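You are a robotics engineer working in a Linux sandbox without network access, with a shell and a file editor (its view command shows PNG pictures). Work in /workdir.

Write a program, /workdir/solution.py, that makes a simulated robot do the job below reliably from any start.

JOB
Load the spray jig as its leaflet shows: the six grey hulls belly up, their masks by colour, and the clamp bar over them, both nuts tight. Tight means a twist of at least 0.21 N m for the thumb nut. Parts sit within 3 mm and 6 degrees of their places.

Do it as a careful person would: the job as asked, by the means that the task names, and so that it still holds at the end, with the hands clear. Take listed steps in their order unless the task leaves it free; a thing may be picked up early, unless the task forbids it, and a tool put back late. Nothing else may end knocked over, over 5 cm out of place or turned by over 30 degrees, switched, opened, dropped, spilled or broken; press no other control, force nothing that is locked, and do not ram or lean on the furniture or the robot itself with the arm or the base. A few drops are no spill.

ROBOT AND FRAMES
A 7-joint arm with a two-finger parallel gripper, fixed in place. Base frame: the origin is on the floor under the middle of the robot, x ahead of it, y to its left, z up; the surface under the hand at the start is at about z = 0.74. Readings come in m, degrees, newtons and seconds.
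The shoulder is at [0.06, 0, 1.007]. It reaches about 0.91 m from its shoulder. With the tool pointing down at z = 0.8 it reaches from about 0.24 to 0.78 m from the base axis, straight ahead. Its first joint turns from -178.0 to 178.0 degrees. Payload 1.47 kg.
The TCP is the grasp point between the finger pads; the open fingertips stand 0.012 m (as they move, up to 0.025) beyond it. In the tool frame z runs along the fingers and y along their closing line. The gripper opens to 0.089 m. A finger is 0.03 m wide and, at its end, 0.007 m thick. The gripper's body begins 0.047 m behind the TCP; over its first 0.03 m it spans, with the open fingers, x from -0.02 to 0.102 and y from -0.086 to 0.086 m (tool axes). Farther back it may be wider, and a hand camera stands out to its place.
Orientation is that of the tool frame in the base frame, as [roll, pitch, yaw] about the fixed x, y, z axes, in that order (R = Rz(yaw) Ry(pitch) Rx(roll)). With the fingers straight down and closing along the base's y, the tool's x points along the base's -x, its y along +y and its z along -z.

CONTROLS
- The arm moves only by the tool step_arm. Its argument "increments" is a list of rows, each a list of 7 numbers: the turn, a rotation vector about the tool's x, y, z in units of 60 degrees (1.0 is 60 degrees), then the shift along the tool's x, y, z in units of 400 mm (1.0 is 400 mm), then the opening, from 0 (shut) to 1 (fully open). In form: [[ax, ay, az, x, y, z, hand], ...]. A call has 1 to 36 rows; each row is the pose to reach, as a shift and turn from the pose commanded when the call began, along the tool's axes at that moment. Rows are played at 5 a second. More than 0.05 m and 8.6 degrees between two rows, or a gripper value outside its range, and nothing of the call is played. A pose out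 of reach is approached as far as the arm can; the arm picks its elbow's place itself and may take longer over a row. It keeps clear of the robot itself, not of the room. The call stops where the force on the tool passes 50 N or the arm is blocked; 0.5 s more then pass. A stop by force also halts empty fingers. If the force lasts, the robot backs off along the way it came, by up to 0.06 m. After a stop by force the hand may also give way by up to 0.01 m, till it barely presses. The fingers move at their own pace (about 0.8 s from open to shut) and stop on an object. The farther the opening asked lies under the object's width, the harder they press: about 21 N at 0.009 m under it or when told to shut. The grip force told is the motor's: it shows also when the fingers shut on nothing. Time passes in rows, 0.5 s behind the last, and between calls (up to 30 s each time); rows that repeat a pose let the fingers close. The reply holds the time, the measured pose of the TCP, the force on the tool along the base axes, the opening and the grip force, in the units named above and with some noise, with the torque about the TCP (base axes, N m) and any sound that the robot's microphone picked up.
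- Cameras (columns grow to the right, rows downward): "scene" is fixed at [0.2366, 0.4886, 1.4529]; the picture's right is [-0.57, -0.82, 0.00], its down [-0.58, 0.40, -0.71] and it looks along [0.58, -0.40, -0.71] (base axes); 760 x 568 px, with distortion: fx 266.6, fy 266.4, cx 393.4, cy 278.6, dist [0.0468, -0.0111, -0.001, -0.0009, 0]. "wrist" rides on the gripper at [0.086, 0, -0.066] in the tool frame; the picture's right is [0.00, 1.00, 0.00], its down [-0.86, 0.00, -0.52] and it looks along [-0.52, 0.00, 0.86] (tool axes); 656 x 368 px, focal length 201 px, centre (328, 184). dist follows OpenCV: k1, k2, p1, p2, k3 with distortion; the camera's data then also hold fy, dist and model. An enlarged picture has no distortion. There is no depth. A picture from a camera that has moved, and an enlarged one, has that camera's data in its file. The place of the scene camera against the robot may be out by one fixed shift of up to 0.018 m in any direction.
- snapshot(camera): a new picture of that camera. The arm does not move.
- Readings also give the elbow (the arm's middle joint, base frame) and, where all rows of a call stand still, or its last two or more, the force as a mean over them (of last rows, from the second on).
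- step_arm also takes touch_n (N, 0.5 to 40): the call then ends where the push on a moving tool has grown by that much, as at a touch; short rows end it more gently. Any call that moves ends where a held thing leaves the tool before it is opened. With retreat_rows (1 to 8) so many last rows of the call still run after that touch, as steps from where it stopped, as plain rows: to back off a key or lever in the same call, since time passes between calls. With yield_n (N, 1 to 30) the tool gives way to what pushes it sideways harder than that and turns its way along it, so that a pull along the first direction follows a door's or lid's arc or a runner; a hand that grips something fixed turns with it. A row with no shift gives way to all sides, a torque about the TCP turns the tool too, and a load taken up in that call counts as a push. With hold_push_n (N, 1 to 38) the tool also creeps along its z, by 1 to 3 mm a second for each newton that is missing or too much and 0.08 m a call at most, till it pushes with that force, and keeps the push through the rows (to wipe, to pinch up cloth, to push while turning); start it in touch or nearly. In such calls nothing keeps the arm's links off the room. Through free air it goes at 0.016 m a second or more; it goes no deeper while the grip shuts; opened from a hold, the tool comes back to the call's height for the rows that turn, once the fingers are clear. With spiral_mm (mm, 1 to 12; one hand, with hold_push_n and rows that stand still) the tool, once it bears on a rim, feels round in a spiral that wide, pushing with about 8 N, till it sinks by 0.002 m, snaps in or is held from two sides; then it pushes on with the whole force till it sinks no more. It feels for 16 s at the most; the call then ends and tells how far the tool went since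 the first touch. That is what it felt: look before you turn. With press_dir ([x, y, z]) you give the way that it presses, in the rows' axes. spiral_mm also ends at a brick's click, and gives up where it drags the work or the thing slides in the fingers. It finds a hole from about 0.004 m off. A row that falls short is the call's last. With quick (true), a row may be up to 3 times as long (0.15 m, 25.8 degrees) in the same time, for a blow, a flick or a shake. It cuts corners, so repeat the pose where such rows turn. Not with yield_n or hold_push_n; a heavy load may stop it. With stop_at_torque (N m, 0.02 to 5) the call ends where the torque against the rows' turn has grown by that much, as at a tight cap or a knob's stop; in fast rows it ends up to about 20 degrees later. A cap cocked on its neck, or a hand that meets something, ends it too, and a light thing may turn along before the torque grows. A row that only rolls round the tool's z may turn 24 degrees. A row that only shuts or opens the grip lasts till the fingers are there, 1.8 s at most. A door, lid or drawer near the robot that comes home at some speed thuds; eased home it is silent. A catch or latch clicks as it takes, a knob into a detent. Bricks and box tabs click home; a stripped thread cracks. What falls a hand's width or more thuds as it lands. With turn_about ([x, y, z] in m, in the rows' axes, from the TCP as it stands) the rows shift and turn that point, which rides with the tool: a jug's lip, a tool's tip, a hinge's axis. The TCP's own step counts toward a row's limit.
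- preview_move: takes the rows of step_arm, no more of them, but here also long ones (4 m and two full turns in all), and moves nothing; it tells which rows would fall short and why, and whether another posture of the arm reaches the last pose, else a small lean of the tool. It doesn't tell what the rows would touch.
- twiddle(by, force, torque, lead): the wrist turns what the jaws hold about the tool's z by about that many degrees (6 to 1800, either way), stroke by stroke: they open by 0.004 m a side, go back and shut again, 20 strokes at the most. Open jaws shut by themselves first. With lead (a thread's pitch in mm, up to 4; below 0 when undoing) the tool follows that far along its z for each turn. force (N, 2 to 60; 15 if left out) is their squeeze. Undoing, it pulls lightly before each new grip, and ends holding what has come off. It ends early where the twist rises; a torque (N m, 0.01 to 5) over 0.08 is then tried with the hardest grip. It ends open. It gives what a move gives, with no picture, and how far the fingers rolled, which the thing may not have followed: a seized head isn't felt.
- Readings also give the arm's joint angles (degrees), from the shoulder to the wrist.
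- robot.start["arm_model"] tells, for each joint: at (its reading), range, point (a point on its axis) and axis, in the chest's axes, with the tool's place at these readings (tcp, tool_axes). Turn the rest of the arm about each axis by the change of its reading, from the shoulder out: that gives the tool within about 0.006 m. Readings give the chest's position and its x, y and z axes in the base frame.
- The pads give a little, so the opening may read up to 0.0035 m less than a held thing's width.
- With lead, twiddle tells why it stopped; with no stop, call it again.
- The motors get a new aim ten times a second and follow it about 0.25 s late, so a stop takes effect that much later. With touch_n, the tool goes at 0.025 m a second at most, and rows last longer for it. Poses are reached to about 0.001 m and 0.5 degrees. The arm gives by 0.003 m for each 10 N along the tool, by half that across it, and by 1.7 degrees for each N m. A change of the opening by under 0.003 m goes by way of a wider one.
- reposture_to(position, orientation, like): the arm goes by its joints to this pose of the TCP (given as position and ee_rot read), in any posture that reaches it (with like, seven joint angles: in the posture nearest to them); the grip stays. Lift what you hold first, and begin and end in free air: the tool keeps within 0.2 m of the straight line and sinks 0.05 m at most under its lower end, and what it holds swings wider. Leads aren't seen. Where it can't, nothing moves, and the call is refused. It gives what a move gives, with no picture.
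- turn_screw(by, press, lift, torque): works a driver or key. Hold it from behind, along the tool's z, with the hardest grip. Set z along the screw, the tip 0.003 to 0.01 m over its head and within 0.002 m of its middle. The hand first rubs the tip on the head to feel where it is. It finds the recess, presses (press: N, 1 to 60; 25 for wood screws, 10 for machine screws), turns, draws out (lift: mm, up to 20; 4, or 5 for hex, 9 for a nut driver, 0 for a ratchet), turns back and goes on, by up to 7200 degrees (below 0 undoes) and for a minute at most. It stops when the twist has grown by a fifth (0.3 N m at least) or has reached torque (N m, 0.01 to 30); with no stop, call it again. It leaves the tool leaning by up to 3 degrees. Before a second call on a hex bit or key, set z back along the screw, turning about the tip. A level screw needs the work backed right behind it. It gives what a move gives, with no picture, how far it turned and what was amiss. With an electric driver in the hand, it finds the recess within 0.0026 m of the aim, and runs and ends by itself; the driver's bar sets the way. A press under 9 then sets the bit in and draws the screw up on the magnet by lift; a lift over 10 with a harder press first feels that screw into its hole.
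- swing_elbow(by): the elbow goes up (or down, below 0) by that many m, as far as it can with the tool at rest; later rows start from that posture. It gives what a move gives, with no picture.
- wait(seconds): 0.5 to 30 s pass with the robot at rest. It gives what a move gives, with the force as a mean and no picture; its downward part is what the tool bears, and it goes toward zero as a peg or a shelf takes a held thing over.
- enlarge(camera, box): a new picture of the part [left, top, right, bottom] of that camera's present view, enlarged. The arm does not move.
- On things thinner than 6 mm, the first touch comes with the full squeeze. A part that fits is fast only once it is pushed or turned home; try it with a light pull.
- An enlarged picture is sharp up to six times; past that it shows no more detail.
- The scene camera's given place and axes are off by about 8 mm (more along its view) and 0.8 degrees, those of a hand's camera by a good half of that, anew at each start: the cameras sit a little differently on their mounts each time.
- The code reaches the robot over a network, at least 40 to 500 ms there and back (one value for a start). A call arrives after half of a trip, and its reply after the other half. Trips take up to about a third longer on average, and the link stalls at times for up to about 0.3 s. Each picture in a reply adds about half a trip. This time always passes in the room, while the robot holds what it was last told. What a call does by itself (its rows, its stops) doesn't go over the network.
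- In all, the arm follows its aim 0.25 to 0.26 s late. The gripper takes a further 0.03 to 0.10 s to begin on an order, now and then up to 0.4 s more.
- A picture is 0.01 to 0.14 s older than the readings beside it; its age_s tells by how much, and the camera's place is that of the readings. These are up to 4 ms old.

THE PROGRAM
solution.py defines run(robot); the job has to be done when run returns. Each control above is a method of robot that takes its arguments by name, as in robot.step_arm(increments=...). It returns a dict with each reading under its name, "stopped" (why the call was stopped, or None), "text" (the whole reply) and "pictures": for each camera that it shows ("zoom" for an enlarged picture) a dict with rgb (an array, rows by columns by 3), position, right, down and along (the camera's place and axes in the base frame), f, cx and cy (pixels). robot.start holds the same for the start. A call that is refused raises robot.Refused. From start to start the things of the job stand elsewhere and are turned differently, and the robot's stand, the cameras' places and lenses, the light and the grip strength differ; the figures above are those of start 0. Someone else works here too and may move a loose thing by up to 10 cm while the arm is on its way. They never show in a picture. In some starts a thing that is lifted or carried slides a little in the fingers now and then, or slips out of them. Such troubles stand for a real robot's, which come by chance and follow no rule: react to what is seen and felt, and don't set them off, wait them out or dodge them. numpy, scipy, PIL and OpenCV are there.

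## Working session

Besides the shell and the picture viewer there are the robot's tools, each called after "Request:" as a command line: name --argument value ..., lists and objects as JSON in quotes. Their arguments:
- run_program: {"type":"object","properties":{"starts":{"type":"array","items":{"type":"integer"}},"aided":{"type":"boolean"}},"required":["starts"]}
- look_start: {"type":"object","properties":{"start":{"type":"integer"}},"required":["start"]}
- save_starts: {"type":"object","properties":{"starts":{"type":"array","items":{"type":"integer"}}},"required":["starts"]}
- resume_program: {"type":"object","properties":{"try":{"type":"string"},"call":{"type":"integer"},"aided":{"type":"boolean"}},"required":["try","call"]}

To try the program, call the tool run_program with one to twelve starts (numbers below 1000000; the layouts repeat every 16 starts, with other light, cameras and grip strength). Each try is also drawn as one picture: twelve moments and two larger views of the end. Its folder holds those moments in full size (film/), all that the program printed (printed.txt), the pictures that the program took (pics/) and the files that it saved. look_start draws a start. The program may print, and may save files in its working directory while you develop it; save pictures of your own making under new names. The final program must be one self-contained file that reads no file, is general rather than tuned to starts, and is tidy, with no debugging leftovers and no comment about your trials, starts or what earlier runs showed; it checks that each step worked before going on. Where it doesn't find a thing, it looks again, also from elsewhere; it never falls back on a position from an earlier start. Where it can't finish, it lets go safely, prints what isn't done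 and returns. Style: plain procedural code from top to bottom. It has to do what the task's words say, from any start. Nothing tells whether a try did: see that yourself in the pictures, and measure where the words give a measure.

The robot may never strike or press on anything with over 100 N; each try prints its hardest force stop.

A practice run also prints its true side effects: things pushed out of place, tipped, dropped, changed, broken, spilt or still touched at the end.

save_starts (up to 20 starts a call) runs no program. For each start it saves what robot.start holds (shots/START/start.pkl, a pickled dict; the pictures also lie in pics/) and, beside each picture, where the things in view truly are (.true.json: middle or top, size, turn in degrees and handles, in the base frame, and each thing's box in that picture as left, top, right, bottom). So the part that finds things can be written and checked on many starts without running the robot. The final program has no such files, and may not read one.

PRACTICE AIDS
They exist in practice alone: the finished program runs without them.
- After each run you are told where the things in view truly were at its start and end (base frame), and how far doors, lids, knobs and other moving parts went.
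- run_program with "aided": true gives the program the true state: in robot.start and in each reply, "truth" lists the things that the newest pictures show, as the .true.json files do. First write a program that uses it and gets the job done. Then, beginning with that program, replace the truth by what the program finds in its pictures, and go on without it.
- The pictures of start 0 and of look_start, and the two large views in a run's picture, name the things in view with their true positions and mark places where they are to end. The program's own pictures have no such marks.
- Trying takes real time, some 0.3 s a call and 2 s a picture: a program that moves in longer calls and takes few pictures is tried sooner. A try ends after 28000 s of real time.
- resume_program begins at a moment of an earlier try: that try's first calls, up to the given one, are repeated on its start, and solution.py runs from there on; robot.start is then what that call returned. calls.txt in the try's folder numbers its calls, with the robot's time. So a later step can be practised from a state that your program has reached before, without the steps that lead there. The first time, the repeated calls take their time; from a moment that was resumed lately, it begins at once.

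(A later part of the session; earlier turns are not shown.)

```bash
cd /workdir; cat src/f_find.py src/g_survey.py
```

```text
# ---------------------------------------------------------------- finding parts in a view
# A part is a dict with its kind, colour and pose, and with its seat once it is in place.

def is_round(kind):
    return KINDS[kind]['size'][0] == KINDS[kind]['size'][1]


def middle_of(part):
    return apply(part['pose'], [0, 0, KINDS[part['kind']]['size'][2] / 2])


def colour_of(view, kind, at):
    """The name of the colour that a part's top face has, if the part lies at that pose, in the light round it."""
    angles = np.linspace(0, 2 * np.pi, 40)
    loop = np.c_[np.cos(angles), np.sin(angles), np.zeros(40)]
    loop = loop / np.linalg.norm(loop, 2 if is_round(kind) else np.inf, axis=1, keepdims=True) * KINDS[kind]['size']
    (face, around), seen = colours(view, apply(at @ pose(z=KINDS[kind]['face']), [0.36 * loop, 0.8 * loop]))
    light = np.clip(np.percentile(around.mean(axis=1), 75), 0.5, 1.2)
    return colour_name(np.median(face[seen[0]], axis=0) / light) if seen[0].mean() > 0.8 else None


def edge_field(image):
    """At each pixel, the cosine and sine of twice the edge's direction, scaled by how clear the edge is."""
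    across, down = cv2.Sobel(shade(image), -1, 1, 0) / 4, cv2.Sobel(shade(image), -1, 0, 1) / 4
    field = np.dstack([(down ** 2 - across ** 2).sum(axis=2), -2 * (across * down).sum(axis=2)])
    return field / ((across ** 2 + down ** 2).sum(axis=2, keepdims=True) + FAINT_EDGE ** 2)


def doubled(runs):
    """Directions in the form in which an edge field holds them."""
    angles = 2 * np.arctan2(runs[:, 1], runs[:, 0])
    return np.c_[np.cos(angles), np.sin(angles)]


def likely_places(kind, view, middle, reach, floor):
    """Poses at which the picture's edges run as the part's top edges would, the best first."""
    shape, face, step = SHAPES[kind], KINDS[kind]['face'], max(0.001, KINDS[kind]['size'][0] / 220)
    shape = shape[showing(shape, UP + [0, 1e-3, 0]) & (np.abs(shape[:, 0, 2] - face) < 0.005)]
    margin = int(np.linalg.norm(shape[:, 0, :2], axis=1).max() / step) + 1
    points = grid(middle, np.add(reach, margin * step), floor + face, step)
    image, seen = colours(view, points)
    field = cv2.GaussianBlur(edge_field(image) * seen[..., None], (0, 0), 1)
    yaws, scores = np.arange(0, 1 if is_round(kind) else 180, min(5, 200 / margin)), []
    for yaw in yaws:
        spots, runs = (shape[:, :2] @ pose(yaw=yaw)[:2, :3].T).transpose(1, 0, 2)
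        template = np.zeros((2 * margin + 1, 2 * margin + 1, 2), np.float32)
        np.add.at(template, tuple(np.round(spots.T[::-1] / step).astype(int) + margin), doubled(runs))
        scores.append(cv2.matchTemplate(field, template, cv2.TM_CCORR) / len(shape))
    best = np.max(scores, axis=0)
    rows, columns = np.nonzero((best == cv2.dilate(best, np.ones((9, 9)))) & (best > max(0.1, 0.35 * best.max())))
    return [pose(*points[row + margin, column + margin, :2], floor, yaws[np.argmax([score[row, column] for score in scores])])
            for row, column in sorted(zip(rows, columns), key=lambda peak: -best[peak])[:40]]


def likely_hulls(view, middle, reach, floor):
    """Poses at which two dark spots lie where a hull has its screw holes."""
    points = grid(middle, np.add(reach, 0.05), floor + BELLY, 0.0007)
    image, seen = colours(view, points)
    grey = cv2.GaussianBlur(shade(image).mean(axis=2), (0, 0), 1.3)
    depth = cv2.erode(grey, cv2.circle(np.zeros((15, 15), np.uint8), (7, 7), 6, 1)) - grey
    spots = points[(depth == cv2.dilate(depth, np.ones((9, 9)))) & (depth > 0.06) & seen]
    places = [pose(*first[:2], floor, np.degrees(np.arctan2(*(second - first)[1::-1]))) @ pose(x=0.0425)
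              for first, second in permutations(spots, 2) if abs(np.linalg.norm(second - first) - 0.0685) < 0.003]
    return [at for at in places if np.all(np.abs(at[:2, 3] - middle) < reach)]


def likely_sleeves(view, middle, reach, floor):
    """Poses, standing or lying, in which a sleeve has the outline of a cream patch, and those at which its end may show."""
    camera, places = camera_of(view), []
    cream = cv2.morphologyEx(np.uint8(is_cream(cv2.GaussianBlur(view['image'], (0, 0), 1))), cv2.MORPH_OPEN, np.ones((5, 5)))
    for contour in cv2.findContours(cream, cv2.RETR_EXTERNAL, cv2.CHAIN_APPROX_SIMPLE)[0]:
        patch, guesses = np.float32(cv2.convexHull(contour)), []
        ray = camera[:3, :3] @ [*(cv2.minAreaRect(patch)[0] - view['centre']) / view['focal'], 1]
        for at in [pose(z=floor)] + [pose(z=floor, yaw=yaw) @ FALLEN for yaw in range(0, 180, 10)]:
            height = middle_of({'kind': 'sleeve', 'pose': at})[2]
            at = pose(*(camera[:3, 3] + ray * (height - camera[2, 3]) / ray[2])[:2]) @ at
            outline = cv2.convexHull(np.float32(project(view, apply(inverse(camera) @ at, SHAPES['sleeve'][:, 0]))))
            shared = cv2.intersectConvexConvex(outline, patch)[0]
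            guesses.append((shared / (cv2.contourArea(outline) + cv2.contourArea(patch) - shared + 1), at))
        places += [at for likeness, at in (guesses[0], max(guesses[1:], key=lambda guess: guess[0])) if likeness > 0.4]
    places = [at for at in places if np.all(np.abs(at[:2, 3] - middle) < np.add(reach, 0.02))]
    return places + likely_places('sleeve', view, middle, reach, floor)[:12]


def fit(views, kind, guess, spread, leeway):
    """The pose of a part near a guess, and the share of its edges that the pictures show there.
    A sleeve has few edges, so it must show its colour as well."""
    def place(view):
        return lambda values: inverse(camera_of(view)) @ guess @ twist(values)

    reach = np.clip(leeway * views[0]['focal'] / np.linalg.norm((guess - camera_of(views[0]))[:3, 3]), 4, 60)
    values, support = align([(view, SHAPES[kind], place(view)) for view in views], np.maximum(spread, 1e-6), reach)
    at = guess @ twist(values)
    if kind == 'sleeve':
        image, seen = colours(views[0], apply(at, [box_points((-0.0045, -0.0045, 0.003), (0.0045, 0.0045, 0.034))]))
        support *= min(1, 1.5 * is_cream(image[seen]).sum() / max(seen.sum(), 1))
    return at, support


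def fit_askew(view, kind, guess, shares):
    """As fit, for a part that may lean or lie on top of something: the best of fits from several tilts,
    and from these shares of the way to the camera."""
    middle = middle_of({'kind': kind, 'pose': guess})
    ray = camera_of(view)[:3, 3] - middle
    spread = [0.004, 0.004, 0.004, 0.15, 0.15, 0.1 * (not is_round(kind))]
    starts = [pose(*middle + share * ray, 0, pitch, roll) @ pose(*-middle) @ guess
              for share, pitch, roll in product(shares, (0, -18, 18), (0, -18, 18))]
    best, _ = max((fit([view], kind, start, spread, 0.003) for start in starts), key=lambda result: result[1])
    return fit([view], kind, best, spread, 0.002)


def parts_in(view, kind, middle, reach, askew):
    """What may be parts of one kind in a region of a view. If they may lie askew, several heights and tilts are tried."""
    found, likely = [], {'hull': likely_hulls, 'sleeve': likely_sleeves}.get(kind, partial(likely_places, kind))
    for floor in (0.743, 0.757, 0.772, 0.787) if askew else [KINDS[kind]['floor']]:
        for guess in likely(view, middle, reach, floor):
            colour = 'cream' if kind == 'sleeve' else colour_of(view, kind, guess)
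            if colour in KINDS[kind]['colours']:
                spread = [0.005, 0.005, 0.008, 0, 0, 0] if is_round(kind) else [0.005, 0.005, 0.0005, 0, 0, 0.1]
                spread[3:5] = [0.1 * (askew or lean(guess) > 45)] * 2
                spread[2] += 0.005 * askew
                at, support = fit([view], kind, guess, spread, 0.002 if kind == 'hull' else 0.004)
                found.append({'kind': kind, 'colour': colour, 'pose': at, 'support': support, 'seat': None, 'eye': camera_of(view)[:3, 3]})
    distinct = []
    for part in sorted(found, key=lambda part: -part['support']):
        if all(part['colour'] != other['colour'] or overlap(part, other) < 0.6 for other in distinct):
            distinct.append(part)
    for part in distinct[:10] if askew and kind != 'bar' else []:
        part['pose'], part['support'] = fit_askew(view, kind, part['pose'], [0])
    # A fit that is partly hidden, or free to lean, finds more of its edges by chance, so it is worth less.
    for part in distinct:
        part['worth'] = part['support'] * colours(view, [body_points(part)])[1].mean() - KINDS[kind]['least'] - 0.1 * askew
    return [part for part in distinct if part['support'] > KINDS[kind]['least'] and part['worth'] > -0.1]


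def overlap(first, second):
    """The share of the smaller of two parts that the other covers, as seen from above."""
    outlines = [cv2.convexHull(np.float32(1000 * body_points(part)[:, :2])) for part in (first, second)]
    return cv2.intersectConvexConvex(*outlines)[0] / min(cv2.contourArea(outline) for outline in outlines)


def body_points(part):
    length, width, height = KINDS[part['kind']]['size']
    return apply(part['pose'], box_points((-length / 2, -width / 2, 0), (length / 2, width / 2, height)))


def search(view, part, pivot, ranges):
    """Looks for a part round its supposed pose, within so many metres along and degrees about the pivot's axes.
    Returns its pose and the share of its edges that the picture shows there."""
    from_pivot, local = inverse(camera_of(view)) @ pivot, inverse(pivot) @ part['pose']
    shape = placed(SHAPES[part['kind']], local)
    shape = shape[showing(shape, inverse(from_pivot)[:3, 3]) & in_sight(view, apply(from_pivot, shape[:, 0]))]
    if len(shape) < 20:
        return part['pose'], 0.0
    blur = 0.0006 * view['focal'] / np.linalg.norm(from_pivot[:3, 3])
    field = {'image': cv2.GaussianBlur(edge_field(cv2.GaussianBlur(view['image'], (0, 0), 1)), (0, 0), blur)}
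    steps = np.repeat([0.001, np.degrees(0.001 / np.linalg.norm(shape[:, 0], axis=1).max())], 3)
    values = [np.arange(-(limit // step), limit // step + 1) * step for limit, step in zip(ranges, steps)]
    shifts, guesses = np.array(list(product(*values[:3]))), []
    for turn in product(*values[3:]):
        turned = placed(shape, from_pivot @ twist([0, 0, 0, *np.radians(turn)]))
        runs = doubled(project(view, turned[:, 0] + 1e-4 * turned[:, 1]) - project(view, turned[:, 0]))
        scores = (sample(field, project(view, turned[:, 0] + (shifts @ from_pivot[:3, :3].T)[:, None])) * runs).sum(axis=(1, 2))
        guesses += [(scores[best], np.r_[shifts[best], np.radians(turn)]) for best in np.argsort(-scores)[:2]]
    guesses.sort(key=lambda guess: -guess[0])
    starts = [part['pose']] + [pivot @ twist(guess) @ local for _, guess in guesses[:4]]
    spread = [0.001, 0.001, 0.001] + ([0.08, 0.08, 0] if is_round(part['kind']) else [0.02, 0.02, 0.02])
    best, _ = max((fit([view], part['kind'], start, spread, 0.0015) for start in starts), key=lambda result: result[1])
    return fit([view], part['kind'], best, spread, 0.001)


# ---------------------------------------------------------------- getting to know the bench

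OVER_JIG = hand_pose(0, -0.06, 0.98, 90, 15)

# From where the bench is looked over, and the middle and reach of the region seen. The last one is the jig.
REGIONS = ((hand_pose(0.28, 0.017, 0.97, 0, 22), (0.34, 0.02), (0.13, 0.26)),
           (hand_pose(0, -0.13, 0.97, 90), (0, -0.15), (0.27, 0.09)),
           (hand_pose(-0.28, 0.017, 0.97, 180, 22), (-0.34, 0.02), (0.13, 0.26)),
           (OVER_JIG, (0, 0), (0.25, 0.08)))


def corners(middle, reach):
    return [(*np.add(middle, np.multiply(reach, signs)), z) for signs in product((-1, 1), repeat=2) for z in (TABLE, 0.77)]


def look_from(robot, station, points=None, margin=0.0):
    travel(robot, station, FULL_OPENING)
    play(robot, [state['aim']])
    return photograph(robot, points, margin)


def label_middle(side):
    return apply(state['jig'], [side * LABEL_X, LABEL_Y, PLATE])


def find_jig(robot):
    """Looks round the robot till the jig shows, and makes it the origin."""
    move(robot, raised(state['aim'], max(0, 1.08 - state['aim'][2, 3])))
    for direction in (15, 50, -20, 85, -55, 120, -90):
        station = hand_pose(*(SHOULDER + 0.32 * outward(direction))[:2], 1.08, direction + 90, 20)
        orientation = Rotation.from_matrix(station[:3, :3]).as_euler('xyz', degrees=True)
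        note(robot.reposture_to(position=station[:3, 3].tolist(), orientation=orientation.tolist(), like=[direction, -25, 0, 125, 0, 85, -105]))
        state['aim'] = state['tool']
        view = photograph(robot)
        balance(view)
        jig = jig_in(view)
        if jig is not None:
            change_frame(jig)
            return
    raise Trouble('the jig was not found')


def sight_labels_from_above(robot):
    left = look_from(robot, OVER_JIG, [label_middle(-1)], 0.04)
    return sight_label(left, -1) + sight_label(photograph(robot, [label_middle(1)], 0.04), 1)


def measure_jig(robot):
    """Fixes the jig's pose, and the camera's on the hand, from pictures of the labels from several sides."""
    sightings = sight_labels_from_above(robot)
    if len(sightings) == 2:
        fit_labels(sightings, 0.001)
    for side, turn, back, aside in ((-1, 90, -0.01, 0), (-1, -90, 0.07, 0.08), (1, -90, -0.01, 0), (1, 90, 0.07, -0.08)):
        label = label_middle(side)
        station = pose(*label[:2], 0.845, bearing(label) + turn) @ hand_pose(-back, -aside, 0, 0)
        sightings += sight_label(look_from(robot, station, [label], 0.04), side)
    return len(sightings) >= 5 and fit_labels(sightings, 1) > 0.5


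def follow_jig(robot):
    """The jig is not fixed to the bench. If it has shifted, so have the parts in it."""
    sightings, before = sight_labels_from_above(robot), state['jig']
    if len(sightings) == 2:
        fit_labels(sightings, 0.001)
    for part in state['parts']:
        if part['seat'] is not None:
            part['pose'] = state['jig'] @ inverse(before) @ part['pose']


def read_leaflet(robot):
    """The seats that the leaflet shows, each with the kind and colour of its part."""
    panel = apply(LEAFLET, grid((0.135, 0.05), (0.08, 0.03), 0, 0.02).reshape(-1, 3))
    for station in (hand_pose(0.11, -0.01, 0.87, 0), hand_pose(0.135, -0.03, 0.88, 90, 25), hand_pose(0.09, -0.03, 0.90, 0)):
        masks = mask_colours_in(look_from(robot, station, panel, 0.01))
        if masks:
            return [{'kind': kind, 'colour': masks[number] if kind == 'mask' else KINDS[kind]['colours'][0],
                     'pose': pose(place, 0, step['seat'], step['yaw'])}
                    for kind, step in STEPS.items() for number, place in enumerate(step['places'])]
    raise Trouble('the leaflet could not be read')


def survey(robot, sought=None, attempt=0):
    """Finds the loose parts. Those of a sought kind may have been dropped, so they are also looked for askew and on the jig.
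    Each further attempt looks from somewhat elsewhere."""
    shift, found = pose(*0.025 * min(attempt, 1) * outward(140 * attempt)), []
    for station, middle, reach in REGIONS if sought else REGIONS[:-1]:
        view = look_from(robot, shift @ station, corners(middle, reach), 0.01)
        if station is not OVER_JIG:
            balance(view)
            found += [part for kind in KINDS for part in parts_in(view, kind, middle, reach, False)]
            state['board'] = board_in(view) if state['board'] is None and middle[0] == 0 else state['board']
        found += parts_in(view, sought, middle, reach, True) if sought else []
    admit(found, sought)


def lift_out(part, room):
    """A picture tells distances poorly, so a small part that seems sunk into something is moved up along the line of sight."""
    width, _, height = KINDS[part['kind']]['size']
    slant = np.radians(lean(part['pose']))
    depth = (height * np.cos(slant) + width * np.sin(slant)) / 2 - 0.0015
    ray = part['eye'] - middle_of(part)
    while middle_of(part)[2] - depth < TABLE or clearance([middle_of(part) - depth * UP], room) <= 0:
        part['pose'] = pose(*0.001 * ray / ray[2]) @ part['pose']


def in_line(part, other):
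    """Whether the line of sight to a part passes through the middle of another."""
    ray = middle_of(part) - part['eye']
    return np.linalg.norm(np.cross(ray, middle_of(other) - part['eye'])) < 0.014 * np.linalg.norm(ray)


def clash(part, other, sought):
    """Whether a find is a known part seen again, or a piece of one. Only what may have been dropped can lie on top of other parts."""
    if matches(part, other):
        return overlap(part, other) > (0.6 if part['kind'] == sought else 0.25) or in_line(part, other) or (not other['seat'] and in_line(other, part))
    return sought not in (part['kind'], other['kind']) and overlap(part, other) > 0.25


def admit(found, sought):
    """Keeps the clearest finds, as many as the leaflet calls for. One that a close look has not borne out counts for less."""
    state['parts'] = [part for part in state['parts'] if part['seat']]
    room = [(into, half, rounding) for into, half, rounding in solids(None) if not rounding]
    for part in found:
        if is_round(part['kind']):
            lift_out(part, room)
        part['worth'] -= 0.15 * sum(np.linalg.norm(middle_of(part) - spot) < 0.02 for spot in state['doubts'])
    for part in sorted(found, key=lambda part: (list(KINDS).index(part['kind']), -part['worth'])):
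        wanted = sum(matches(seat, part) for seat in state['seats']) - sum(matches(other, part) for other in state['parts'])
        if wanted and not any(clash(part, other, sought) for other in state['parts']):
            state['parts'].append(part)


def matches(first, second):
    return (first['kind'], first['colour']) == (second['kind'], second['colour'])


def free_seats(kind):
    return [seat for seat in state['seats'] if seat['kind'] == kind and not any(part['seat'] is seat for part in state['parts'])]
```

```bash
cd /workdir; cat src/h_plan.py src/i_handle.py src/j_run.py; cat dev/hooks.py
```

```text
# ---------------------------------------------------------------- planning
# A plan names the tool's pose at the part, the opening with which it comes, and the width that it should find there.

def solids(leaving_out):
    """What stands on the bench and round it, as boxes: the pose of the underside, the size, and the rounding of the sides."""
    jig, board = state['jig'], state['board']
    boxes = [(pose(y=0.372), (2, 0.2, 2), 0), (LEAFLET @ pose(0, 0.155, -0.3), (0.43, 0.31, 0.3), 0), (jig, (0.456, 0.14, PLATE), 0)]
    for side in (-1, 1):
        boxes += [(pose(side * 0.71), (0.4, 2, 0.8), 0), (pose(side * 0.69, 0.27), (0.4, 0.4, 1), 0),
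                  (jig @ pose(y=side * 0.059), (0.33, 0.005, 0.777), 0), (jig @ pose(STUDS[side > 0]), (0.006, 0.006, 0.81), 0.003)]
        if board is not None:
            boxes += [(board @ pose(side * BOARD[0] / 4), (BOARD[0] / 2, *BOARD[1:]), 0),
                      (board @ pose(side * 0.13, 0.027), (0.012, 0.026, 0.014), 0), (board @ pose(side * 0.025, -0.027), (0.012, 0.026, 0.013), 0)]
    for part in state['parts']:
        if part is not leaving_out:
            size = KINDS[part['kind']]['size']
            boxes += [(part['pose'], size, size[0] / 2 * is_round(part['kind']))] + [(part['pose'], KNOB, 0)] * (part['kind'] == 'mask')
    return [(inverse(at @ pose(z=size[2] / 2)), np.array(size) / 2, rounding) for at, size, rounding in boxes]


def clearance(points, room):
    least = 1.0
    for into, half, rounding in room:
        beyond = np.abs(apply(into, points)) - half
        least = min(least, np.maximum(np.hypot(*np.maximum(beyond[:, :2] + rounding, 0).T) - rounding, beyond[:, 2]).min())
    return least


@lru_cache
def hand_points(*openings):
    return np.vstack([box_points(*box) for box in hand_boxes(openings[0])] + [box_points(*box) for box in hand_boxes(openings[1])[[0, 4]]])


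def crowding(tool, opening, width, room):
    """A cost for how near the hand comes to other things while its fingers go from one opening to another."""
    points = apply(tool, hand_points(opening, width))
    gap = min(clearance(points, room), 2 * (points[:, 2].min() - TABLE))
    return np.inf if gap < 0.001 else max(0, 1 - gap / 0.005)


def strain(tool):
    """A cost for how awkward a pose is for the arm."""
    span, bend, wrist = posture(tool)
    if tool[2, 2] > -0.55 or not 0.17 < span < 0.628 or bend < 22 or abs(wrist) > 148:
        return np.inf
    return lean(tool) / 10 + (wrist / 120) ** 4 + max(0, span - 0.61) * 50 + max(0, 30 - bend) / 8


def holds(part, pitches):
    """The poses in which the fingers can close on a part: strain, tool, width, and the part's pose as it is taken."""
    kind, poses, found = part['kind'], [part['pose']], []
    length, width, height = KNOB if kind == 'mask' else KINDS[kind]['size']
    yaw_step, pitch_step = (15, 10) if is_round(kind) else (90 if kind == 'mask' else 180, 5)
    if is_round(kind):
        level = poses[0] @ pose(yaw=np.degrees(np.arctan2(poses[0][2, 1], poses[0][2, 0])) * (lean(poses[0]) > 5))
        poses = [level, level @ pose(z=height, roll=180)]
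    sides = [(at, pose(z=STEPS[kind]['grip'], yaw=yaw), length if yaw % 180 else width) for at in poses for yaw in range(0, 360, yaw_step)]
    sides += [(poses[0], pose(z=height / 2, pitch=90) @ pose(yaw=yaw), height) for yaw in (90, 270) if kind == 'sleeve']
    for (at, side, across), pitch in product(sides, range(pitches[0], pitches[1] + 1, pitch_step)):
        tool = at @ side @ hand_pose(0, 0, 0, 0, pitch)
        if tool[2, 2] < -0.55 and abs(tool[2, 1]) < 0.5:
            # The more the fingers slant, the nearer to their lower corner they take the part. Upright, they may take it off their middle.
            edge = 0.015 * np.clip(np.arcsin(tool[2, 0]) / (np.pi / 4), -1, 1)
            tool = raised(tool @ pose(edge, 0, -fingertip(across)), (0.015 - abs(edge)) * abs(tool[2, 0]) - 0.005)
            offsets = (0, -0.009, 0.009) if any(pitches) and abs(edge) < 0.003 else (0,)
            found += [(strain(tool) + 80 * abs(offset), tool @ pose(offset), across, at) for offset in offsets]
    return sorted(found, key=lambda hold: hold[0])


def best_goal(goals, grip, width, room):
    """Of several poses for a held part, the easiest to set it down in, and the cost of that."""
    least, best = np.inf, None
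    for cost, number in sorted((strain(goal @ inverse(grip)), number) for number, goal in enumerate(goals)):
        if cost < least:
            cost += crowding(goals[number] @ inverse(grip), width + RELEASE, width, room)
        if cost < least:
            least, best = cost, goals[number]
    return least, best


def carrying_plan(part, goals, pitches):
    """The easiest grasp with which a part can be taken to one of the goals, or None."""
    room, least, best = solids(part), np.inf, None
    for cost, tool, width, at in holds(part, pitches) if goals else []:
        if cost >= least:
            break
        extra, lift, play_room = min((crowding(raised(tool, lift), width + play_room, width, room) + 200 * lift + 0.6 * (play_room < 0.01), lift, play_room)
                                     for lift, play_room in product((0, 0.002, 0.004, 0.006)[:3 if part['kind'] in ('hull', 'washer') else 4], (0.013, 0.006)))
        if cost + extra < least:
            cost += extra + best_goal(goals, inverse(raised(tool, lift)) @ at, width, room)[0]
            if cost < least:
                least, best = cost, {'tool': raised(tool, lift), 'opening': width + play_room, 'width': width, 'pose': at, 'lift': lift}
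    return best


def seat_for(part):
    """A small part goes to the nearest seat. The nests are filled from the far end, so that little is carried over full ones."""
    seats = [seat for seat in free_seats(part['kind']) if matches(seat, part)]
    return (min if is_round(part['kind']) else max)(seats, key=lambda seat: abs(seat['pose'][0, 3] - middle_of(part)[0]))


def poses_in(seat):
    turns = range(0, 360, 15 if is_round(seat['kind']) else 360 if seat['kind'] == 'hull' else 180)
    return [state['jig'] @ seat['pose'] @ pose(yaw=turn) for turn in turns]


def free_spots(part):
    """Poses in which a part can be set aside: the bar's on its board, the others' on bare bench within easy reach."""
    if part['kind'] == 'bar':
        return [] if state['board'] is None else [state['board'] @ pose(0, 0.027, 0.014, turn) for turn in (0, 180)]
    room, spots = solids(part), []
    turns = [pose(yaw=turn) for turn in (range(-90, 91, 45) if part['kind'] == 'hull' else range(0, 360, 45))]
    if part['kind'] == 'sleeve':
        turns += [pose(yaw=turn) @ FALLEN @ pose(yaw=spin) for turn in (-90, 90) for spin in (0, 180)]
    for x, y in grid((0, -0.04), (0.39, 0.15), 0, 0.03).reshape(-1, 3)[:, :2]:
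        distance = np.hypot(*(x, y) - shoulder()[:2])
        for turn in turns if 0.33 < distance < 0.6 else []:
            spot = pose(x, y, TABLE, bearing((x, y))) @ turn
            points = body_points({**part, 'pose': spot})
            gap = clearance(points, room)
            if gap > 0.012 and points[:, 1].min() > -0.225:
                spots.append((distance - 10 * min(gap, 0.03), spot))
    return [spot for _, spot in sorted(spots, key=lambda spot: spot[0])[:60]]


def seating_plan(part):
    return carrying_plan(part, poses_in(seat_for(part)), STEPS[part['kind']]['pitches'])


def regrasping_plan(part):
    return carrying_plan(part, free_spots(part), {'hull': (-30, 30), 'bar': (0, 0), 'sleeve': (-90, 90)}.get(part['kind'], (-50, 50)))


def pressing_pose(point, turn, slant):
    """The shut fingers with their lower edge on a point, slanting towards the robot, the camera away from the leaflet."""
    side = np.sign(point[0])
    return pose(*point, -side * turn, roll=slant) @ hand_pose(0, 0, 0, 90 - 90 * side) @ pose(0, -side * 0.006, -fingertip(0))


def dragging_plan(part):
    """For a part that is too far off to be gripped: the poses between which the fingers draw it in."""
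    if part['kind'] not in ('hull', 'mask'):
        return None
    room, plans = solids(part), []
    top = apply(part['pose'], [0, 0, BELLY if part['kind'] == 'hull' else KNOB[2]])
    for turn, slant, x, y in product((0, 10, 20, 30), (10, 20, 30, 35, 40, 45), (0.30, 0.33, 0.36, 0.39), (-0.06, 0, 0.06, 0.12)):
        goal = np.array([np.sign(top[0]) * x, y, top[2]])
        tool, end = pressing_pose(top, turn, slant), pressing_pose(goal, turn, min(slant, 15))
        cost = strain(tool) + strain(end) + 100 * max(0, np.hypot(*(goal - shoulder())[:2]) - 0.61) + 5 * np.linalg.norm(goal - top)
        if y < top[1] - 0.04 and cost < np.inf:
            plans.append((cost, tool, end, goal - top))
    for _, tool, end, pull in sorted(plans, key=lambda plan: plan[0]):
        swept = np.vstack([body_points(part) + share * pull for share in np.linspace(0.2, 1, 8)])
        if clearance(swept, room) > 0.008 and all(crowding(at, 0.0, 0.0, room) < 0.5 for at in [tool] + line(tool, end)):
            return {'tool': tool, 'opening': 0.0, 'end': end, 'pull': pull}
    return None


def looking_plan(part):
    """For a part that has been seen only from afar: a pose over which to see it better."""
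    room = solids(part)
    for cost, tool, _, _ in [] if part.get('measured') else holds(part, (-20, 50)):
        if cost + crowding(raised(tool, HOVER), 0.03, 0.03, room) < np.inf:
            return {'tool': tool, 'opening': 0.03}
    return None


def choose(kind):
    """The part to deal with next, and how. What lies loose on the jig comes first, then what can go straight to its seat."""
    loose = [part for part in state['parts'] if part['seat'] is None]
    loose.sort(key=lambda part: -abs(middle_of(part)[0]) if is_round(kind) else np.linalg.norm(middle_of(part) - shoulder()))
    due = [part for part in loose if part['kind'] == kind]
    due = [part for part in due if np.all(np.abs(middle_of(part)[:2]) < (0.24, 0.085))] or due
    if not due:
        raise Trouble(f'no loose {kind} was found')
    in_the_way = [part for part in loose if part is not due[0] and np.linalg.norm(middle_of(part) - middle_of(due[0])) < 0.12]
    for way, part in [*product((seating_plan, regrasping_plan, dragging_plan, looking_plan), due), *product([regrasping_plan], in_the_way)]:
        plan = way(part)
        if plan:
            return part, way, plan
    raise Trouble(f'no {kind} can be reached')


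# ---------------------------------------------------------------- handling parts

def look_at(robot, part, leeway):
    """Measures a part under the hand. Raises Trouble if it is not about where it was supposed to be."""
    kind = part['kind']
    if kind == 'bar':
        at, support = look_at_bar(robot, part)
    else:
        view = photograph(robot, body_points(part), leeway)
        ranges = (0.006, 0, 0, 12 * (lean(part['pose']) > 45)) if is_round(kind) else (0, 0, 0, 1000 * leeway)
        at, support = search(view, part, pose(*middle_of(part)), (leeway, leeway, *ranges))
        for guess in [at, part['pose']] if support < KINDS[kind]['least'] + 0.2 else []:
            askew, better = fit_askew(view, kind, guess, (0, -0.07, 0.07))
            at, support = (askew, better) if better > support + 0.03 else (at, support)
    if support < KINDS[kind]['least']:
        state['doubts'].append(middle_of(part))
        raise Trouble(f'a {kind} is not where it was thought to be')
    part.update(pose=at, measured=True)


def look_at_bar(robot, bar):
    """The bar's pose from a picture of each end."""
    at, views = bar['pose'], []
    for end in sorted(apply(at, [(stud, 0, 0.008) for stud in STUDS]), key=lambda end: abs(end[0] - state['aim'][0, 3])):
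        side = np.sign(end[0] - at[0, 3])
        views.append(look_from(robot, hand_pose(end[0] - 0.05 * side, end[1], 0.875, 90 - 90 * side), [end], 0.03))
    for leeway in (0.012, 0.006, 0.002):
        at, support = fit(views, 'bar', at, [0.005, 0.005, 0.008, 0, 0.03, 0.02], leeway)
    return at, support


def look_at_grip(robot):
    """Measures how the held part sits in the fingers, between which it may slide and swing. Returns whether it could."""
    part = state['held']
    part['pose'] = state['tool'] @ part['grip']
    view = photograph(robot, body_points(part), 0.008)
    part['pose'] = view['tool'] @ part['grip']
    pivot = view['tool'] @ pose(z=fingertip(part['width']) - 0.005)
    at, support = search(view, part, pivot, (0.01 * (part['kind'] != 'bar'), 0, 0.01, 0, 20, 0))
    if support > KINDS[part['kind']]['least']:
        part['grip'] = inverse(view['tool']) @ at
    return support > KINDS[part['kind']]['least']


def pick_up(robot, part, plan):
    travel(robot, raised(plan['tool'], 0.03), plan['opening'])
    settle(robot, plan['tool'])
    if part['kind'] == 'washer' and plan['lift']:
        feel(robot, raised(state['aim'], -plan['lift']), 3)
    if abs(set_fingers(robot, 0) - plan['width']) > 0.003:
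        set_fingers(robot, plan['opening'])
        raise Trouble(f'the fingers did not close on the {part["kind"]} as planned')
    # The pads centre and straighten the part, so only an error along them stays.
    error = (inverse(plan['tool']) @ state['tool'])[:3, 3] * [1, 0, 1]
    part.update(grip=inverse(plan['tool'] @ pose(*error)) @ plan['pose'], width=plan['width'])
    state['held'] = part
    move(robot, raised(state['aim'], 0.02), step=0.01)


def gap_over(goal):
    return (state['tool'] @ state['held']['grip'] - goal)[2, 3]


def lower(robot, goals, rim, exactly):
    """Takes the held part to the easiest of the goals, which it returns, and lowers it till it bears."""
    part = state['held']
    _, goal = best_goal(goals, part['grip'], part['width'], solids(part))
    if goal is not None:
        travel(robot, raised(goal @ inverse(part['grip']), rim + 0.012))
        if not look_at_grip(robot) and exactly:
            raise Trouble(f'the {part["kind"]} does not sit as it should in the fingers')
    if goal is None or strain(goal @ inverse(part['grip'])) == np.inf:
        raise Trouble(f'the {part["kind"]} cannot be set down as it is held')
    settle(robot, raised(goal @ inverse(part['grip']), rim + 0.003), KINDS[part['kind']]['size'][0])
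    feel(robot, raised(goal @ inverse(part['grip']), -0.003), 5)
    if state['reply']['width'] < part['width'] / 2:
        raise Trouble(f'the {part["kind"]} has slipped out of the fingers')
    return goal


def insert(robot, seat):
    """Lowers the held part into a seat. If it stays on a rim, it feels round for the way in, more widely each time."""
    goals, step = poses_in(seat), STEPS[seat['kind']]
    for spiral in (1, 2, 3):
        goal = lower(robot, goals, step['rim'], True)
        if gap_over(goal) > step['gap']:
            play(robot, [state['aim']] * 2, hold_push_n=8, spiral_mm=spiral, press_dir=(state['aim'][:3, :3].T @ -UP).tolist())
            state['aim'] = state['tool']
        if gap_over(goal) < step['gap']:
            return
        goals = [goal]
    raise Trouble(f'a {seat["kind"]} would not go into its place')


def release(robot):
    part, state['held'] = state['held'], None
    part.update(pose=state['tool'] @ part['grip'], measured=False)
    set_fingers(robot, part['width'] + RELEASE)
    play(robot, [raised(state['aim'], 0.012)])
    move(robot, raised(state['aim'], HOVER - 0.012), step=0.02)


def note_seat(part):
    """Counts a part as in place if it has been measured there. A nut need only sit on its stud."""
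    for seat in free_seats(part['kind']):
        at = inverse(state['jig'] @ seat['pose']) @ part['pose']
        turn = 0 if is_round(part['kind']) else abs(wrap(heading(at))) if part['kind'] == 'hull' else abs(wrap(2 * heading(at))) / 2
        off = np.linalg.norm(at[:3, 3] * [1, 1, 0.2 if part['kind'] == 'nut' else 1])
        if matches(seat, part) and off < 0.0025 and turn < 4 and lean(at) < (10 if is_round(part['kind']) else 4):
            part['seat'] = seat


def put_in_place(robot):
    part = state['held']
    seat = seat_for(part)
    insert(robot, seat)
    if part['kind'] == 'nut':
        stroke(robot)
    release(robot)
    part['pose'] = min(poses_in(seat), key=lambda at: difference(at, part['pose'])[1])
    look_at(robot, part, 0.005)
    note_seat(part)


def set_aside(robot):
    lower(robot, free_spots(state['held']), 0.005, False)
    release(robot)


def drag(robot, part, plan):
    """Presses lightly on a part with the shut fingers and draws it nearer."""
    travel(robot, raised(plan['tool'], 0.02), 0.0)
    if not feel(robot, raised(plan['tool'], -0.006), 3):
        raise Trouble(f'the fingers did not meet the {part["kind"]}')
    start = state['aim']
    end = raised(plan['end'], (start - plan['tool'])[2, 3])
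    if not play(robot, line(start, end, 0.012), hold_push_n=4, press_dir=(start[:3, :3].T @ -UP).tolist()):
        part.update(pose=pose(*plan['pull']) @ part['pose'], measured=False)
    state['aim'] = state['tool']
    move(robot, raised(state['aim'], HOVER))


# ---------------------------------------------------------------- the nuts

def roll(robot, angle, **options):
    """Turns the hand about its own axis till the last joint is at that angle."""
    turn = angle - posture(state['aim'])[2]
    count = int(abs(turn) / 22) + 1
    return play(robot, [state['aim'] @ pose(yaw=turn * step / count) for step in range(1, count + 1)], **options)


def stroke(robot):
    """Turns the nut in the fingers clockwise as far as the wrist goes, with a light push that makes the thread take."""
    roll(robot, HALF_STROKE, hold_push_n=3, stop_at_torque=0.12)
    state['aim'] = state['tool']


def nut_height(robot, nut):
    """How far a nut on its stud is from its seat."""
    seat = state['jig'] @ nut['seat']['pose']
    nut['pose'] = raised(seat, 0.003)
    nut['pose'], support = search(photograph(robot, body_points(nut), 0.008), nut, seat, (0.001, 0.001, 0.005, 0, 0, 0))
    if support < KINDS['nut']['least']:
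        nut['seat'] = None
        raise Trouble('a nut is no longer on its stud')
    return (nut['pose'] - seat)[2, 3]


def screw_down(robot, nut):
    """Runs a nut down its stud in long strokes, then tightens it with the hardest grip till the wrist feels the twist."""
    x, y, z = apply(state['jig'], nut['seat']['pose'][:3, 3])
    start = hand_pose(x, y, z + 0.003 + fingertip(NUT), bearing((x, y)) + HALF_STROKE)
    opening, twists, reached = NUT + 0.012, list(TWISTS), False
    move(robot, raised(state['aim'], max(0, start[2, 3] + HOVER - state['aim'][2, 3])))
    travel(robot, raised(start, 0.02), opening)
    for _ in range(24):
        height = nut_height(robot, nut)
        nut['tight'] = reached and height < 0.0015
        if nut['tight'] or not twists:
            break
        roll(robot, -HALF_STROKE)
        settle(robot, raised(start, height))
        set_fingers(robot, NUT - 0.004)
        if height > 0.0018:
            stroke(robot)
        else:
            reached = 'rose to the torque' in (note(robot.twiddle(by=1080, force=15, torque=twists.pop(0), lead=1))['stopped'] or '')
            state['aim'] = state['tool']
        set_fingers(robot, opening)
    move(robot, raised(state['aim'], HOVER))
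    if not nut['tight']:
        raise Trouble('a nut would not get tight')


# ---------------------------------------------------------------- the job

def slack_nuts():
    return [part for part in state['parts'] if part['kind'] == 'nut' and part['seat'] is not None and not part.get('tight')]


def step_due():
    """The first of the leaflet's steps that is not finished, or None."""
    return next((kind for kind in STEPS if free_seats(kind)), 'nut' if slack_nuts() else None)


def advance(robot, kind):
    """Deals with one part: puts it in place, or makes that possible."""
    if kind == 'nut' and slack_nuts():
        screw_down(robot, slack_nuts()[0])
        return
    part, way, plan = choose(kind)
    if part['kind'] != 'bar':
        travel(robot, raised(plan['tool'], HOVER), max(plan['opening'], 0.03))
    look_at(robot, part, 0.012)
    note_seat(part)
    plan = way(part) if part['seat'] is None else None
    if plan and way is dragging_plan:
        drag(robot, part, plan)
    elif plan:
        pick_up(robot, part, plan)
        (put_in_place if way is seating_plan else set_aside)(robot)


def check_step(robot, kind):
    """Looks at the jig after a step. Hulls and masks that do not show in their nests are taken up again."""
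    follow_jig(robot)
    if kind in ('hull', 'mask'):
        view = photograph(robot, corners(*REGIONS[-1][1:]))
        for part in state['parts']:
            if part['kind'] == kind and fit([view], kind, part['pose'], [0.001, 0.001, 0.001, 0, 0, 0.01], 0.002)[1] < KINDS[kind]['least']:
                part.update(seat=None, measured=False)


def let_go(robot):
    """Frees the hand after a setback and lifts it clear. What it still holds is set down on the bench."""
    part = state['held']
    if part is not None and set_fingers(robot, 0) > part['width'] / 2:
        try:
            set_aside(robot)
        except Trouble:
            feel(robot, moved_to(state['aim'], *state['aim'][:2, 3], TABLE), 5)
    state['held'] = None
    set_fingers(robot, max(state['reply']['width'] + 0.004, 0.02))
    play(robot, line(state['aim'], raised(state['aim'], max(0.01, CARRY + 0.05 - state['aim'][2, 3])), 0.02))


def load_jig(robot):
    """Works through the leaflet. After a setback it looks over the whole bench again; it gives up when nothing helps."""
    setbacks, idle, troubled = 0, 0, False
    while step_due() and setbacks < 7 and idle < 16:
        kind = step_due()
        left, idle = len(free_seats(kind)), idle + 1
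        try:
            if troubled:
                follow_jig(robot)
                survey(robot, kind, setbacks - 1)
            troubled = False
            advance(robot, kind)
            if step_due() != kind:
                check_step(robot, kind)
        except Trouble as trouble:
            print(f'Setback: {trouble}.')
            let_go(robot)
            setbacks, troubled = setbacks + 1, True
        if len(free_seats(kind)) < left:
            setbacks, idle = 0, 0


def run(robot):
    state.update(from_base=np.eye(4), jig=np.eye(4), mount=CAMERA_MOUNT, offsets=[], white=np.float32([180, 180, 180]),
                 focal=robot.start['pictures']['wrist']['f'], opening=FULL_OPENING, held=None, board=None, parts=[], seats=[], doubts=[])
    note(robot.start)
    state['aim'] = state['tool']
    try:
        find_jig(robot)
        if not measure_jig(robot) and not measure_jig(robot):
            raise Trouble('the labels of the jig could not be measured')
        state['seats'] = read_leaflet(robot)
        survey(robot)
        load_jig(robot)
    except (Trouble, robot.Refused) as trouble:
        print(f'Stopped: {trouble}.')
        let_go(robot)
    if not state['seats']:
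        print('Not done: nothing has been loaded.')
    elif step_due():
        missing = [f'{len(free_seats(kind))} x {kind} not in place' for kind in STEPS if free_seats(kind)]
        print('Not done: ' + ', '.join(missing + ['a nut not tight'] * len(slack_nuts())) + '.')
    else:
        print('The jig is loaded and both nuts are tight.')


# ================================================================ development hooks
import pickle, time, traceback, os
np.set_printoptions(precision=1, suppress=True, linewidth=220)
DEV = {'n': 0, 'stages': None}
def log(*a):
    with open('log.txt', 'a') as f: f.write(' '.join(map(str, a)) + '\n')
def fmt(P): return '%s y%.1f l%.1f' % (P[:3, 3] * 1000, heading(P), lean(P))
def now(): return 't%.0f' % state['reply']['t']
def snap_state(): return {k: v for k, v in state.items() if k not in ('reply', 'offsets')}
class Spy:
    def __init__(self, robot): self._r = robot; self.calls = 0
    def __getattr__(self, name):
        f = getattr(self._r, name)
        if not callable(f) or name == 'Refused': return f
        def g(**kw):
            self.calls += 1
            held = DEV.pop('armed', None) if name == 'step_arm' else None
            if held is not None:
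                rows = kw['increments']; k = RNG.integers(0, len(rows)); rows = (rows + rows[-1:] * 3)[:min(k + 4, 36)]
                kw['increments'] = [row[:6] + [(held['width'] + 0.012) / FULL_OPENING if i >= k else row[6]] for i, row in enumerate(rows)]
                log('FORCED DROP', held['kind'], 'row', k, 'at', (state['aim'] @ pose(*np.array(rows[min(k, len(rows) - 1)][3:6]) * 0.4))[:3, 3] * 1000)
            r = f(**kw)
            if held is not None: r['stopped'] = 'forced drop of ' + held['kind']
            if 'position' in r:
                T = state['from_base'] @ pose(*r['position'], *r['ee_rot'][::-1]); q = r['joint angles']; m = posture(T)
                log('  c%d t%.0f %s %s %s hy%.1f l%.1f F%s Tz%.2f w%.1f/%.0f q%s m%.2f,%d,%d %s' % (self.calls, r['t'], name[:4], len(kw.get('increments', [])), T[:3, 3] * 1000, wrap(hand_yaw(T)), lean(T), np.array(r['ft_force']), r['torque'][2], r['width'] * 1000, r['finger_force'],
                    np.round(q).astype(int), m[0], m[1], m[2], ' '.join(k[:5] for k in kw if k not in ('increments',))), r['stopped'] or '',
                    *(['\n      ' + '; '.join(l for l in r['text'].split('\n') if not l.startswith(('t:', 'position', 'ee_rot', 'ft_force', 'torque', 'width', 'finger_force', 'joint angles', 'elbow', 'chest')))] if 'spiral_mm' in kw or 'sound' in r['text'] or name == 'twiddle' else []))
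            return r
        return g
_photograph = photograph
def photograph(robot, points=None, margin=0.0):
    view = _photograph(robot, points, margin)
    DEV['n'] += 1; view['n'] = DEV['n']
    small = dict(view, image=np.uint8(np.round(view['image'] * state['white'])), white=state['white'])
    pickle.dump({'view': small, 'state': snap_state(), 'call': robot.calls}, open('v%03d.pkl' % DEV['n'], 'wb'))
    log('  photo v%03d c%d zoom %.1f' % (DEV['n'], robot.calls, view['focal'] / state['focal']))
    return view
_search = search
def search(view, part, pivot, ranges):
    at, support = _search(view, part, pivot, ranges)
    log('  search v%03d %s s%.2f %s moved %s' % (view['n'], part['kind'], support, fmt(at), untwist(inverse(part['pose']) @ at) * [1000, 1000, 1000, 57.3, 57.3, 57.3]))
    pickle.dump({'kind': part['kind'], 'prior': part['pose'], 'at': at, 'pivot': pivot, 'ranges': ranges}, open('s%03d.pkl' % view['n'], 'wb'))
    return at, support
def traced(name, after=None):
    f = globals()[name]
    def g(*a, **k):
        log('>', name, now())
        try: r = f(*a, **k)
        except Trouble as e:
            log('TROUBLE', name, e); raise
        if after: log('<', name, after(r, *a))
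        return r
    globals()[name] = g
def parts_text(): return ''.join('\n      %s %s s%.2f %s %s' % (p['kind'], p['colour'], p['worth'], fmt(p['pose']), 'seated' if p['seat'] else '') for p in state['parts'])
traced('find_jig', lambda r, *a: 'shoulder %s' % (shoulder() * 1000))
traced('measure_jig', lambda r, *a: '%s jig %s mount %s' % (r, fmt(state['jig']), untwist(inverse(CAMERA_MOUNT) @ state['mount']) * [1000, 1000, 1000, 57.3, 57.3, 57.3]))
traced('follow_jig', lambda r, *a: 'jig %s %.2f' % (state['jig'][:2, 3] * 1000, heading(state['jig'])))
traced('read_leaflet', lambda r, *a: [s['colour'] for s in r if s['kind'] == 'mask'])
traced('survey', lambda r, *a: 'board %s %s' % (state['board'] is not None and fmt(state['board']), parts_text()))
traced('choose', lambda r, *a: '%s %s %s %s tool %s hy%.0f open %.0f' % (r[1].__name__, r[0]['kind'], r[0]['colour'], fmt(r[0]['pose']), fmt(r[2]['tool']), hand_yaw(r[2]['tool']), r[2]['opening'] * 1000))
traced('look_at', lambda r, robot, part, *a: '%s %s' % (part['kind'], fmt(part['pose'])))
traced('look_at_bar', lambda r, *a: 's%.2f' % r[1])
traced('nut_height', lambda r, *a: 'H %.2f' % (r * 1000))
traced('check_step', lambda r, *a: 'seated %d' % sum(p['seat'] is not None for p in state['parts']))
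traced('lower', lambda r, *a: 'goal %s GAP %.1f' % (fmt(r), gap_over(r) * 1000))
traced('put_in_place', lambda r, *a: 'seated %d' % sum(p['seat'] is not None for p in state['parts']))
for _name in ('pick_up', 'set_aside', 'drag', 'screw_down', 'let_go'): traced(_name)
_due = step_due
def step_due():
    if DEV['stages'] is None: return _due()
    return next((kind for kind in DEV['stages'] if free_seats(kind)), 'nut' if slack_nuts() and DEV.get('screw', True) else None)
_advance = advance
def advance(robot, kind):
    if not DEV.get('screw', True):
        for p in slack_nuts(): p['tight'] = True
        if not free_seats(kind): return
    _advance(robot, kind)
RNG = np.random.default_rng()
_travel = travel
def travel(robot, target, opening=None):
    held = state['held']
    if held is not None and difference(state['aim'], target)[0] > 0.05 and RNG.random() < DEV.get('drop', {}).get(held['kind'], 0): DEV['armed'] = held
    _travel(robot, target, opening)
_run = run
def run(robot):
    robot = Spy(robot)
    try: _run(robot)
    except Exception:
        log(traceback.format_exc()); print(traceback.format_exc()[-600:])
    log('END', now(), parts_text())
```

```bash
cd /workdir; cat dev/lg.sh dev/sub.py; grep -n "washer" runs/015_start116/log.txt | grep -v "^[0-9]*:      " | head -40; cat runs/015_start123/printed.txt | head -20
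```

```text
#!/bin/bash
# lg.sh run pattern before after [occurrence]
L=runs/$1/log.txt; n=$(grep -n -- "$2" $L | sed -n "${5:-1}p" | cut -d: -f1)
sed -n "$((n-$3>0?n-$3:1)),$((n+$4))p" $L | grep -v 'seated$' | sed 's/step //; s/stopped in //; s/; the commanded pose.*//; s/the force on the tool changed by as much as was asked/TOUCH/; s/  */ /g' | cut -c1-${W:-190}
def sub(p,a,b):
    s=open(p).read(); assert s.count(a)==1,(p,a,s.count(a)); open(p,'w').write(s.replace(a,b))
def between(p,a,b,new):
    s=open(p).read(); i=s.index(a); j=s.index(b,i) if b else len(s); open(p,'w').write(s[:i]+new+s[j:])
775:< choose seating_plan washer grey [  28.5 -170.9  751.7] y0.0 l0.0 tool [  28.  -169.9  778.6] y120.0 l10.0 hy120 open 35
779:  search v094 washer s0.76 [  28.5 -170.   752.7] y-0.0 l0.3 moved [ 0.   0.8  1.1 -0.3  0.  -0. ]
780:< look_at washer [  28.5 -170.   752.7] y-0.0 l0.3
788:TROUBLE pick_up the fingers did not close on the washer as planned
832:< choose seating_plan washer grey [  28.4 -170.7  752.3] y0.0 l0.0 tool [  28.9 -169.8  779.2] y60.0 l10.0 hy60 open 35
836:  search v101 washer s0.76 [  28.7 -170.4  752.5] y-0.0 l0.5 moved [ 0.3  0.4  0.2 -0.4  0.2  0. ]
837:< look_at washer [  28.7 -170.4  752.5] y-0.0 l0.5
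845:TROUBLE pick_up the fingers did not close on the washer as planned
889:< choose seating_plan washer grey [  28.7 -171.2  751.9] y-0.0 l0.0 tool [  29.4 -170.4  780.8] y45.0 l10.0 hy45 open 35
893:  search v108 washer s0.78 [  28.7 -170.   752.9] y0.0 l0.2 moved [ 0.1  1.2  1.1 -0.1 -0.1  0. ]
894:< look_at washer [  28.7 -170.   752.9] y0.0 l0.2
905:TROUBLE lower the washer cannot be set down as it is held
906:TROUBLE put_in_place the washer cannot be set down as it is held
911:TROUBLE lower the washer cannot be set down as it is held
912:TROUBLE set_aside the washer cannot be set down as it is held
956:< choose seating_plan washer grey [  27.7 -169.6  751.6] y-0.0 l0.0 tool [  28.2 -168.6  778.5] y60.0 l10.0 hy60 open 35
960:  search v115 washer s0.80 [  27.8 -169.3  752.4] y-0.0 l0.4 moved [ 0.1  0.3  0.8 -0.4  0.2 -0. ]
961:< look_at washer [  27.8 -169.3  752.4] y-0.0 l0.4
970:TROUBLE lower the washer cannot be set down as it is held
971:TROUBLE put_in_place the washer cannot be set down as it is held
978:  search v116 washer s0.68 [ 299.3 -187.9  758.5] y4.9 l0.0 moved [ 0.3  0.4  0.2  0.3  0.1 -0. ]
1028:< choose seating_plan washer grey [ -24.5 -180.2  751.8] y-0.0 l0.0 tool [ -24.5 -180.2  774.5] y90.0 l0.0 hy90 open 35
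1032:  search v123 washer s0.70 [ -24.2 -179.2  753.1] y0.0 l0.3 moved [ 0.3  0.9  1.3 -0.1 -0.2  0. ]
1033:< look_at washer [ -24.2 -179.2  753.1] y0.0 l0.3
1044:  search v124 washer s0.82 [-206.9   -7.   821.4] y89.7 l0.9 moved [ 0.  -0.2 -0.2 -0.9  0.2 -0. ]
1059:  search v125 washer s0.66 [-208.1   -5.2  797.1] y89.9 l0.2 moved [ 0.8 -0.2  0.1  0.2 -0.  -0. ]
1060:< look_at washer [-208.1   -5.2  797.1] y89.9 l0.2
1063:< choose looking_plan washer grey [ 302.5 -182.3  749.5] y-0.0 l0.0 tool [ 302.5 -182.3  772.2] y45.0 l0.0 hy45 open 30
1067:  search v126 washer s0.65 [ 302.5 -189.4  742. ] y-0.0 l2.1 moved [ 0.  -7.1 -7.5  1.5 -1.4 -0. ]
1068:< look_at washer [ 301.5 -190.5  739.7] y0.3 l0.2
1070:< choose seating_plan washer grey [ 301.5 -190.5  739.7] y0.3 l0.2 tool [ 301.4 -190.4  766.5] y75.3 l0.2 hy75 open 35
1074:  search v127 washer s0.61 [ 301.6 -190.5  739.9] y0.3 l0.3 moved [ 0.1 -0.   0.2 -0.   0.4 -0. ]
1075:< look_at washer [ 301.6 -190.5  739.9] y0.3 l0.3
1084:TROUBLE lower the washer cannot be set down as it is held
1085:TROUBLE put_in_place the washer cannot be set down as it is held
1090:TROUBLE lower the washer cannot be set down as it is held
1091:TROUBLE set_aside the washer cannot be set down as it is held
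1135:< choose looking_plan washer grey [ 301.8 -183.4  749.5] y0.0 l0.0 tool [ 301.8 -183.4  772.2] y45.0 l0.0 hy45 open 30
1139:  search v134 washer s0.64 [ 302.3 -189.8  741.7] y-0.0 l2.1 moved [ 0.5 -6.4 -7.7  1.4 -1.6 -0. ]
1140:< look_at washer [ 301.4 -190.8  739.7] y0.3 l0.3
Setback: a move was cut short: forced drop of hull.
Setback: a move was cut short: the arm fell short.
Setback: a move was cut short: forced drop of mask.
Setback: a move was cut short: forced drop of mask.
Setback: a move was cut short: forced drop of sleeve.
Setback: no loose sleeve was found.
Setback: a sleeve is not where it was thought to be.
Setback: a sleeve is not where it was thought to be.
Setback: a sleeve is not where it was thought to be.
Setback: a sleeve is not where it was thought to be.
Setback: a sleeve is not where it was thought to be.
Not done: 1 x sleeve not in place, 1 x bar not in place, 2 x washer not in place, 2 x nut not in place.
```

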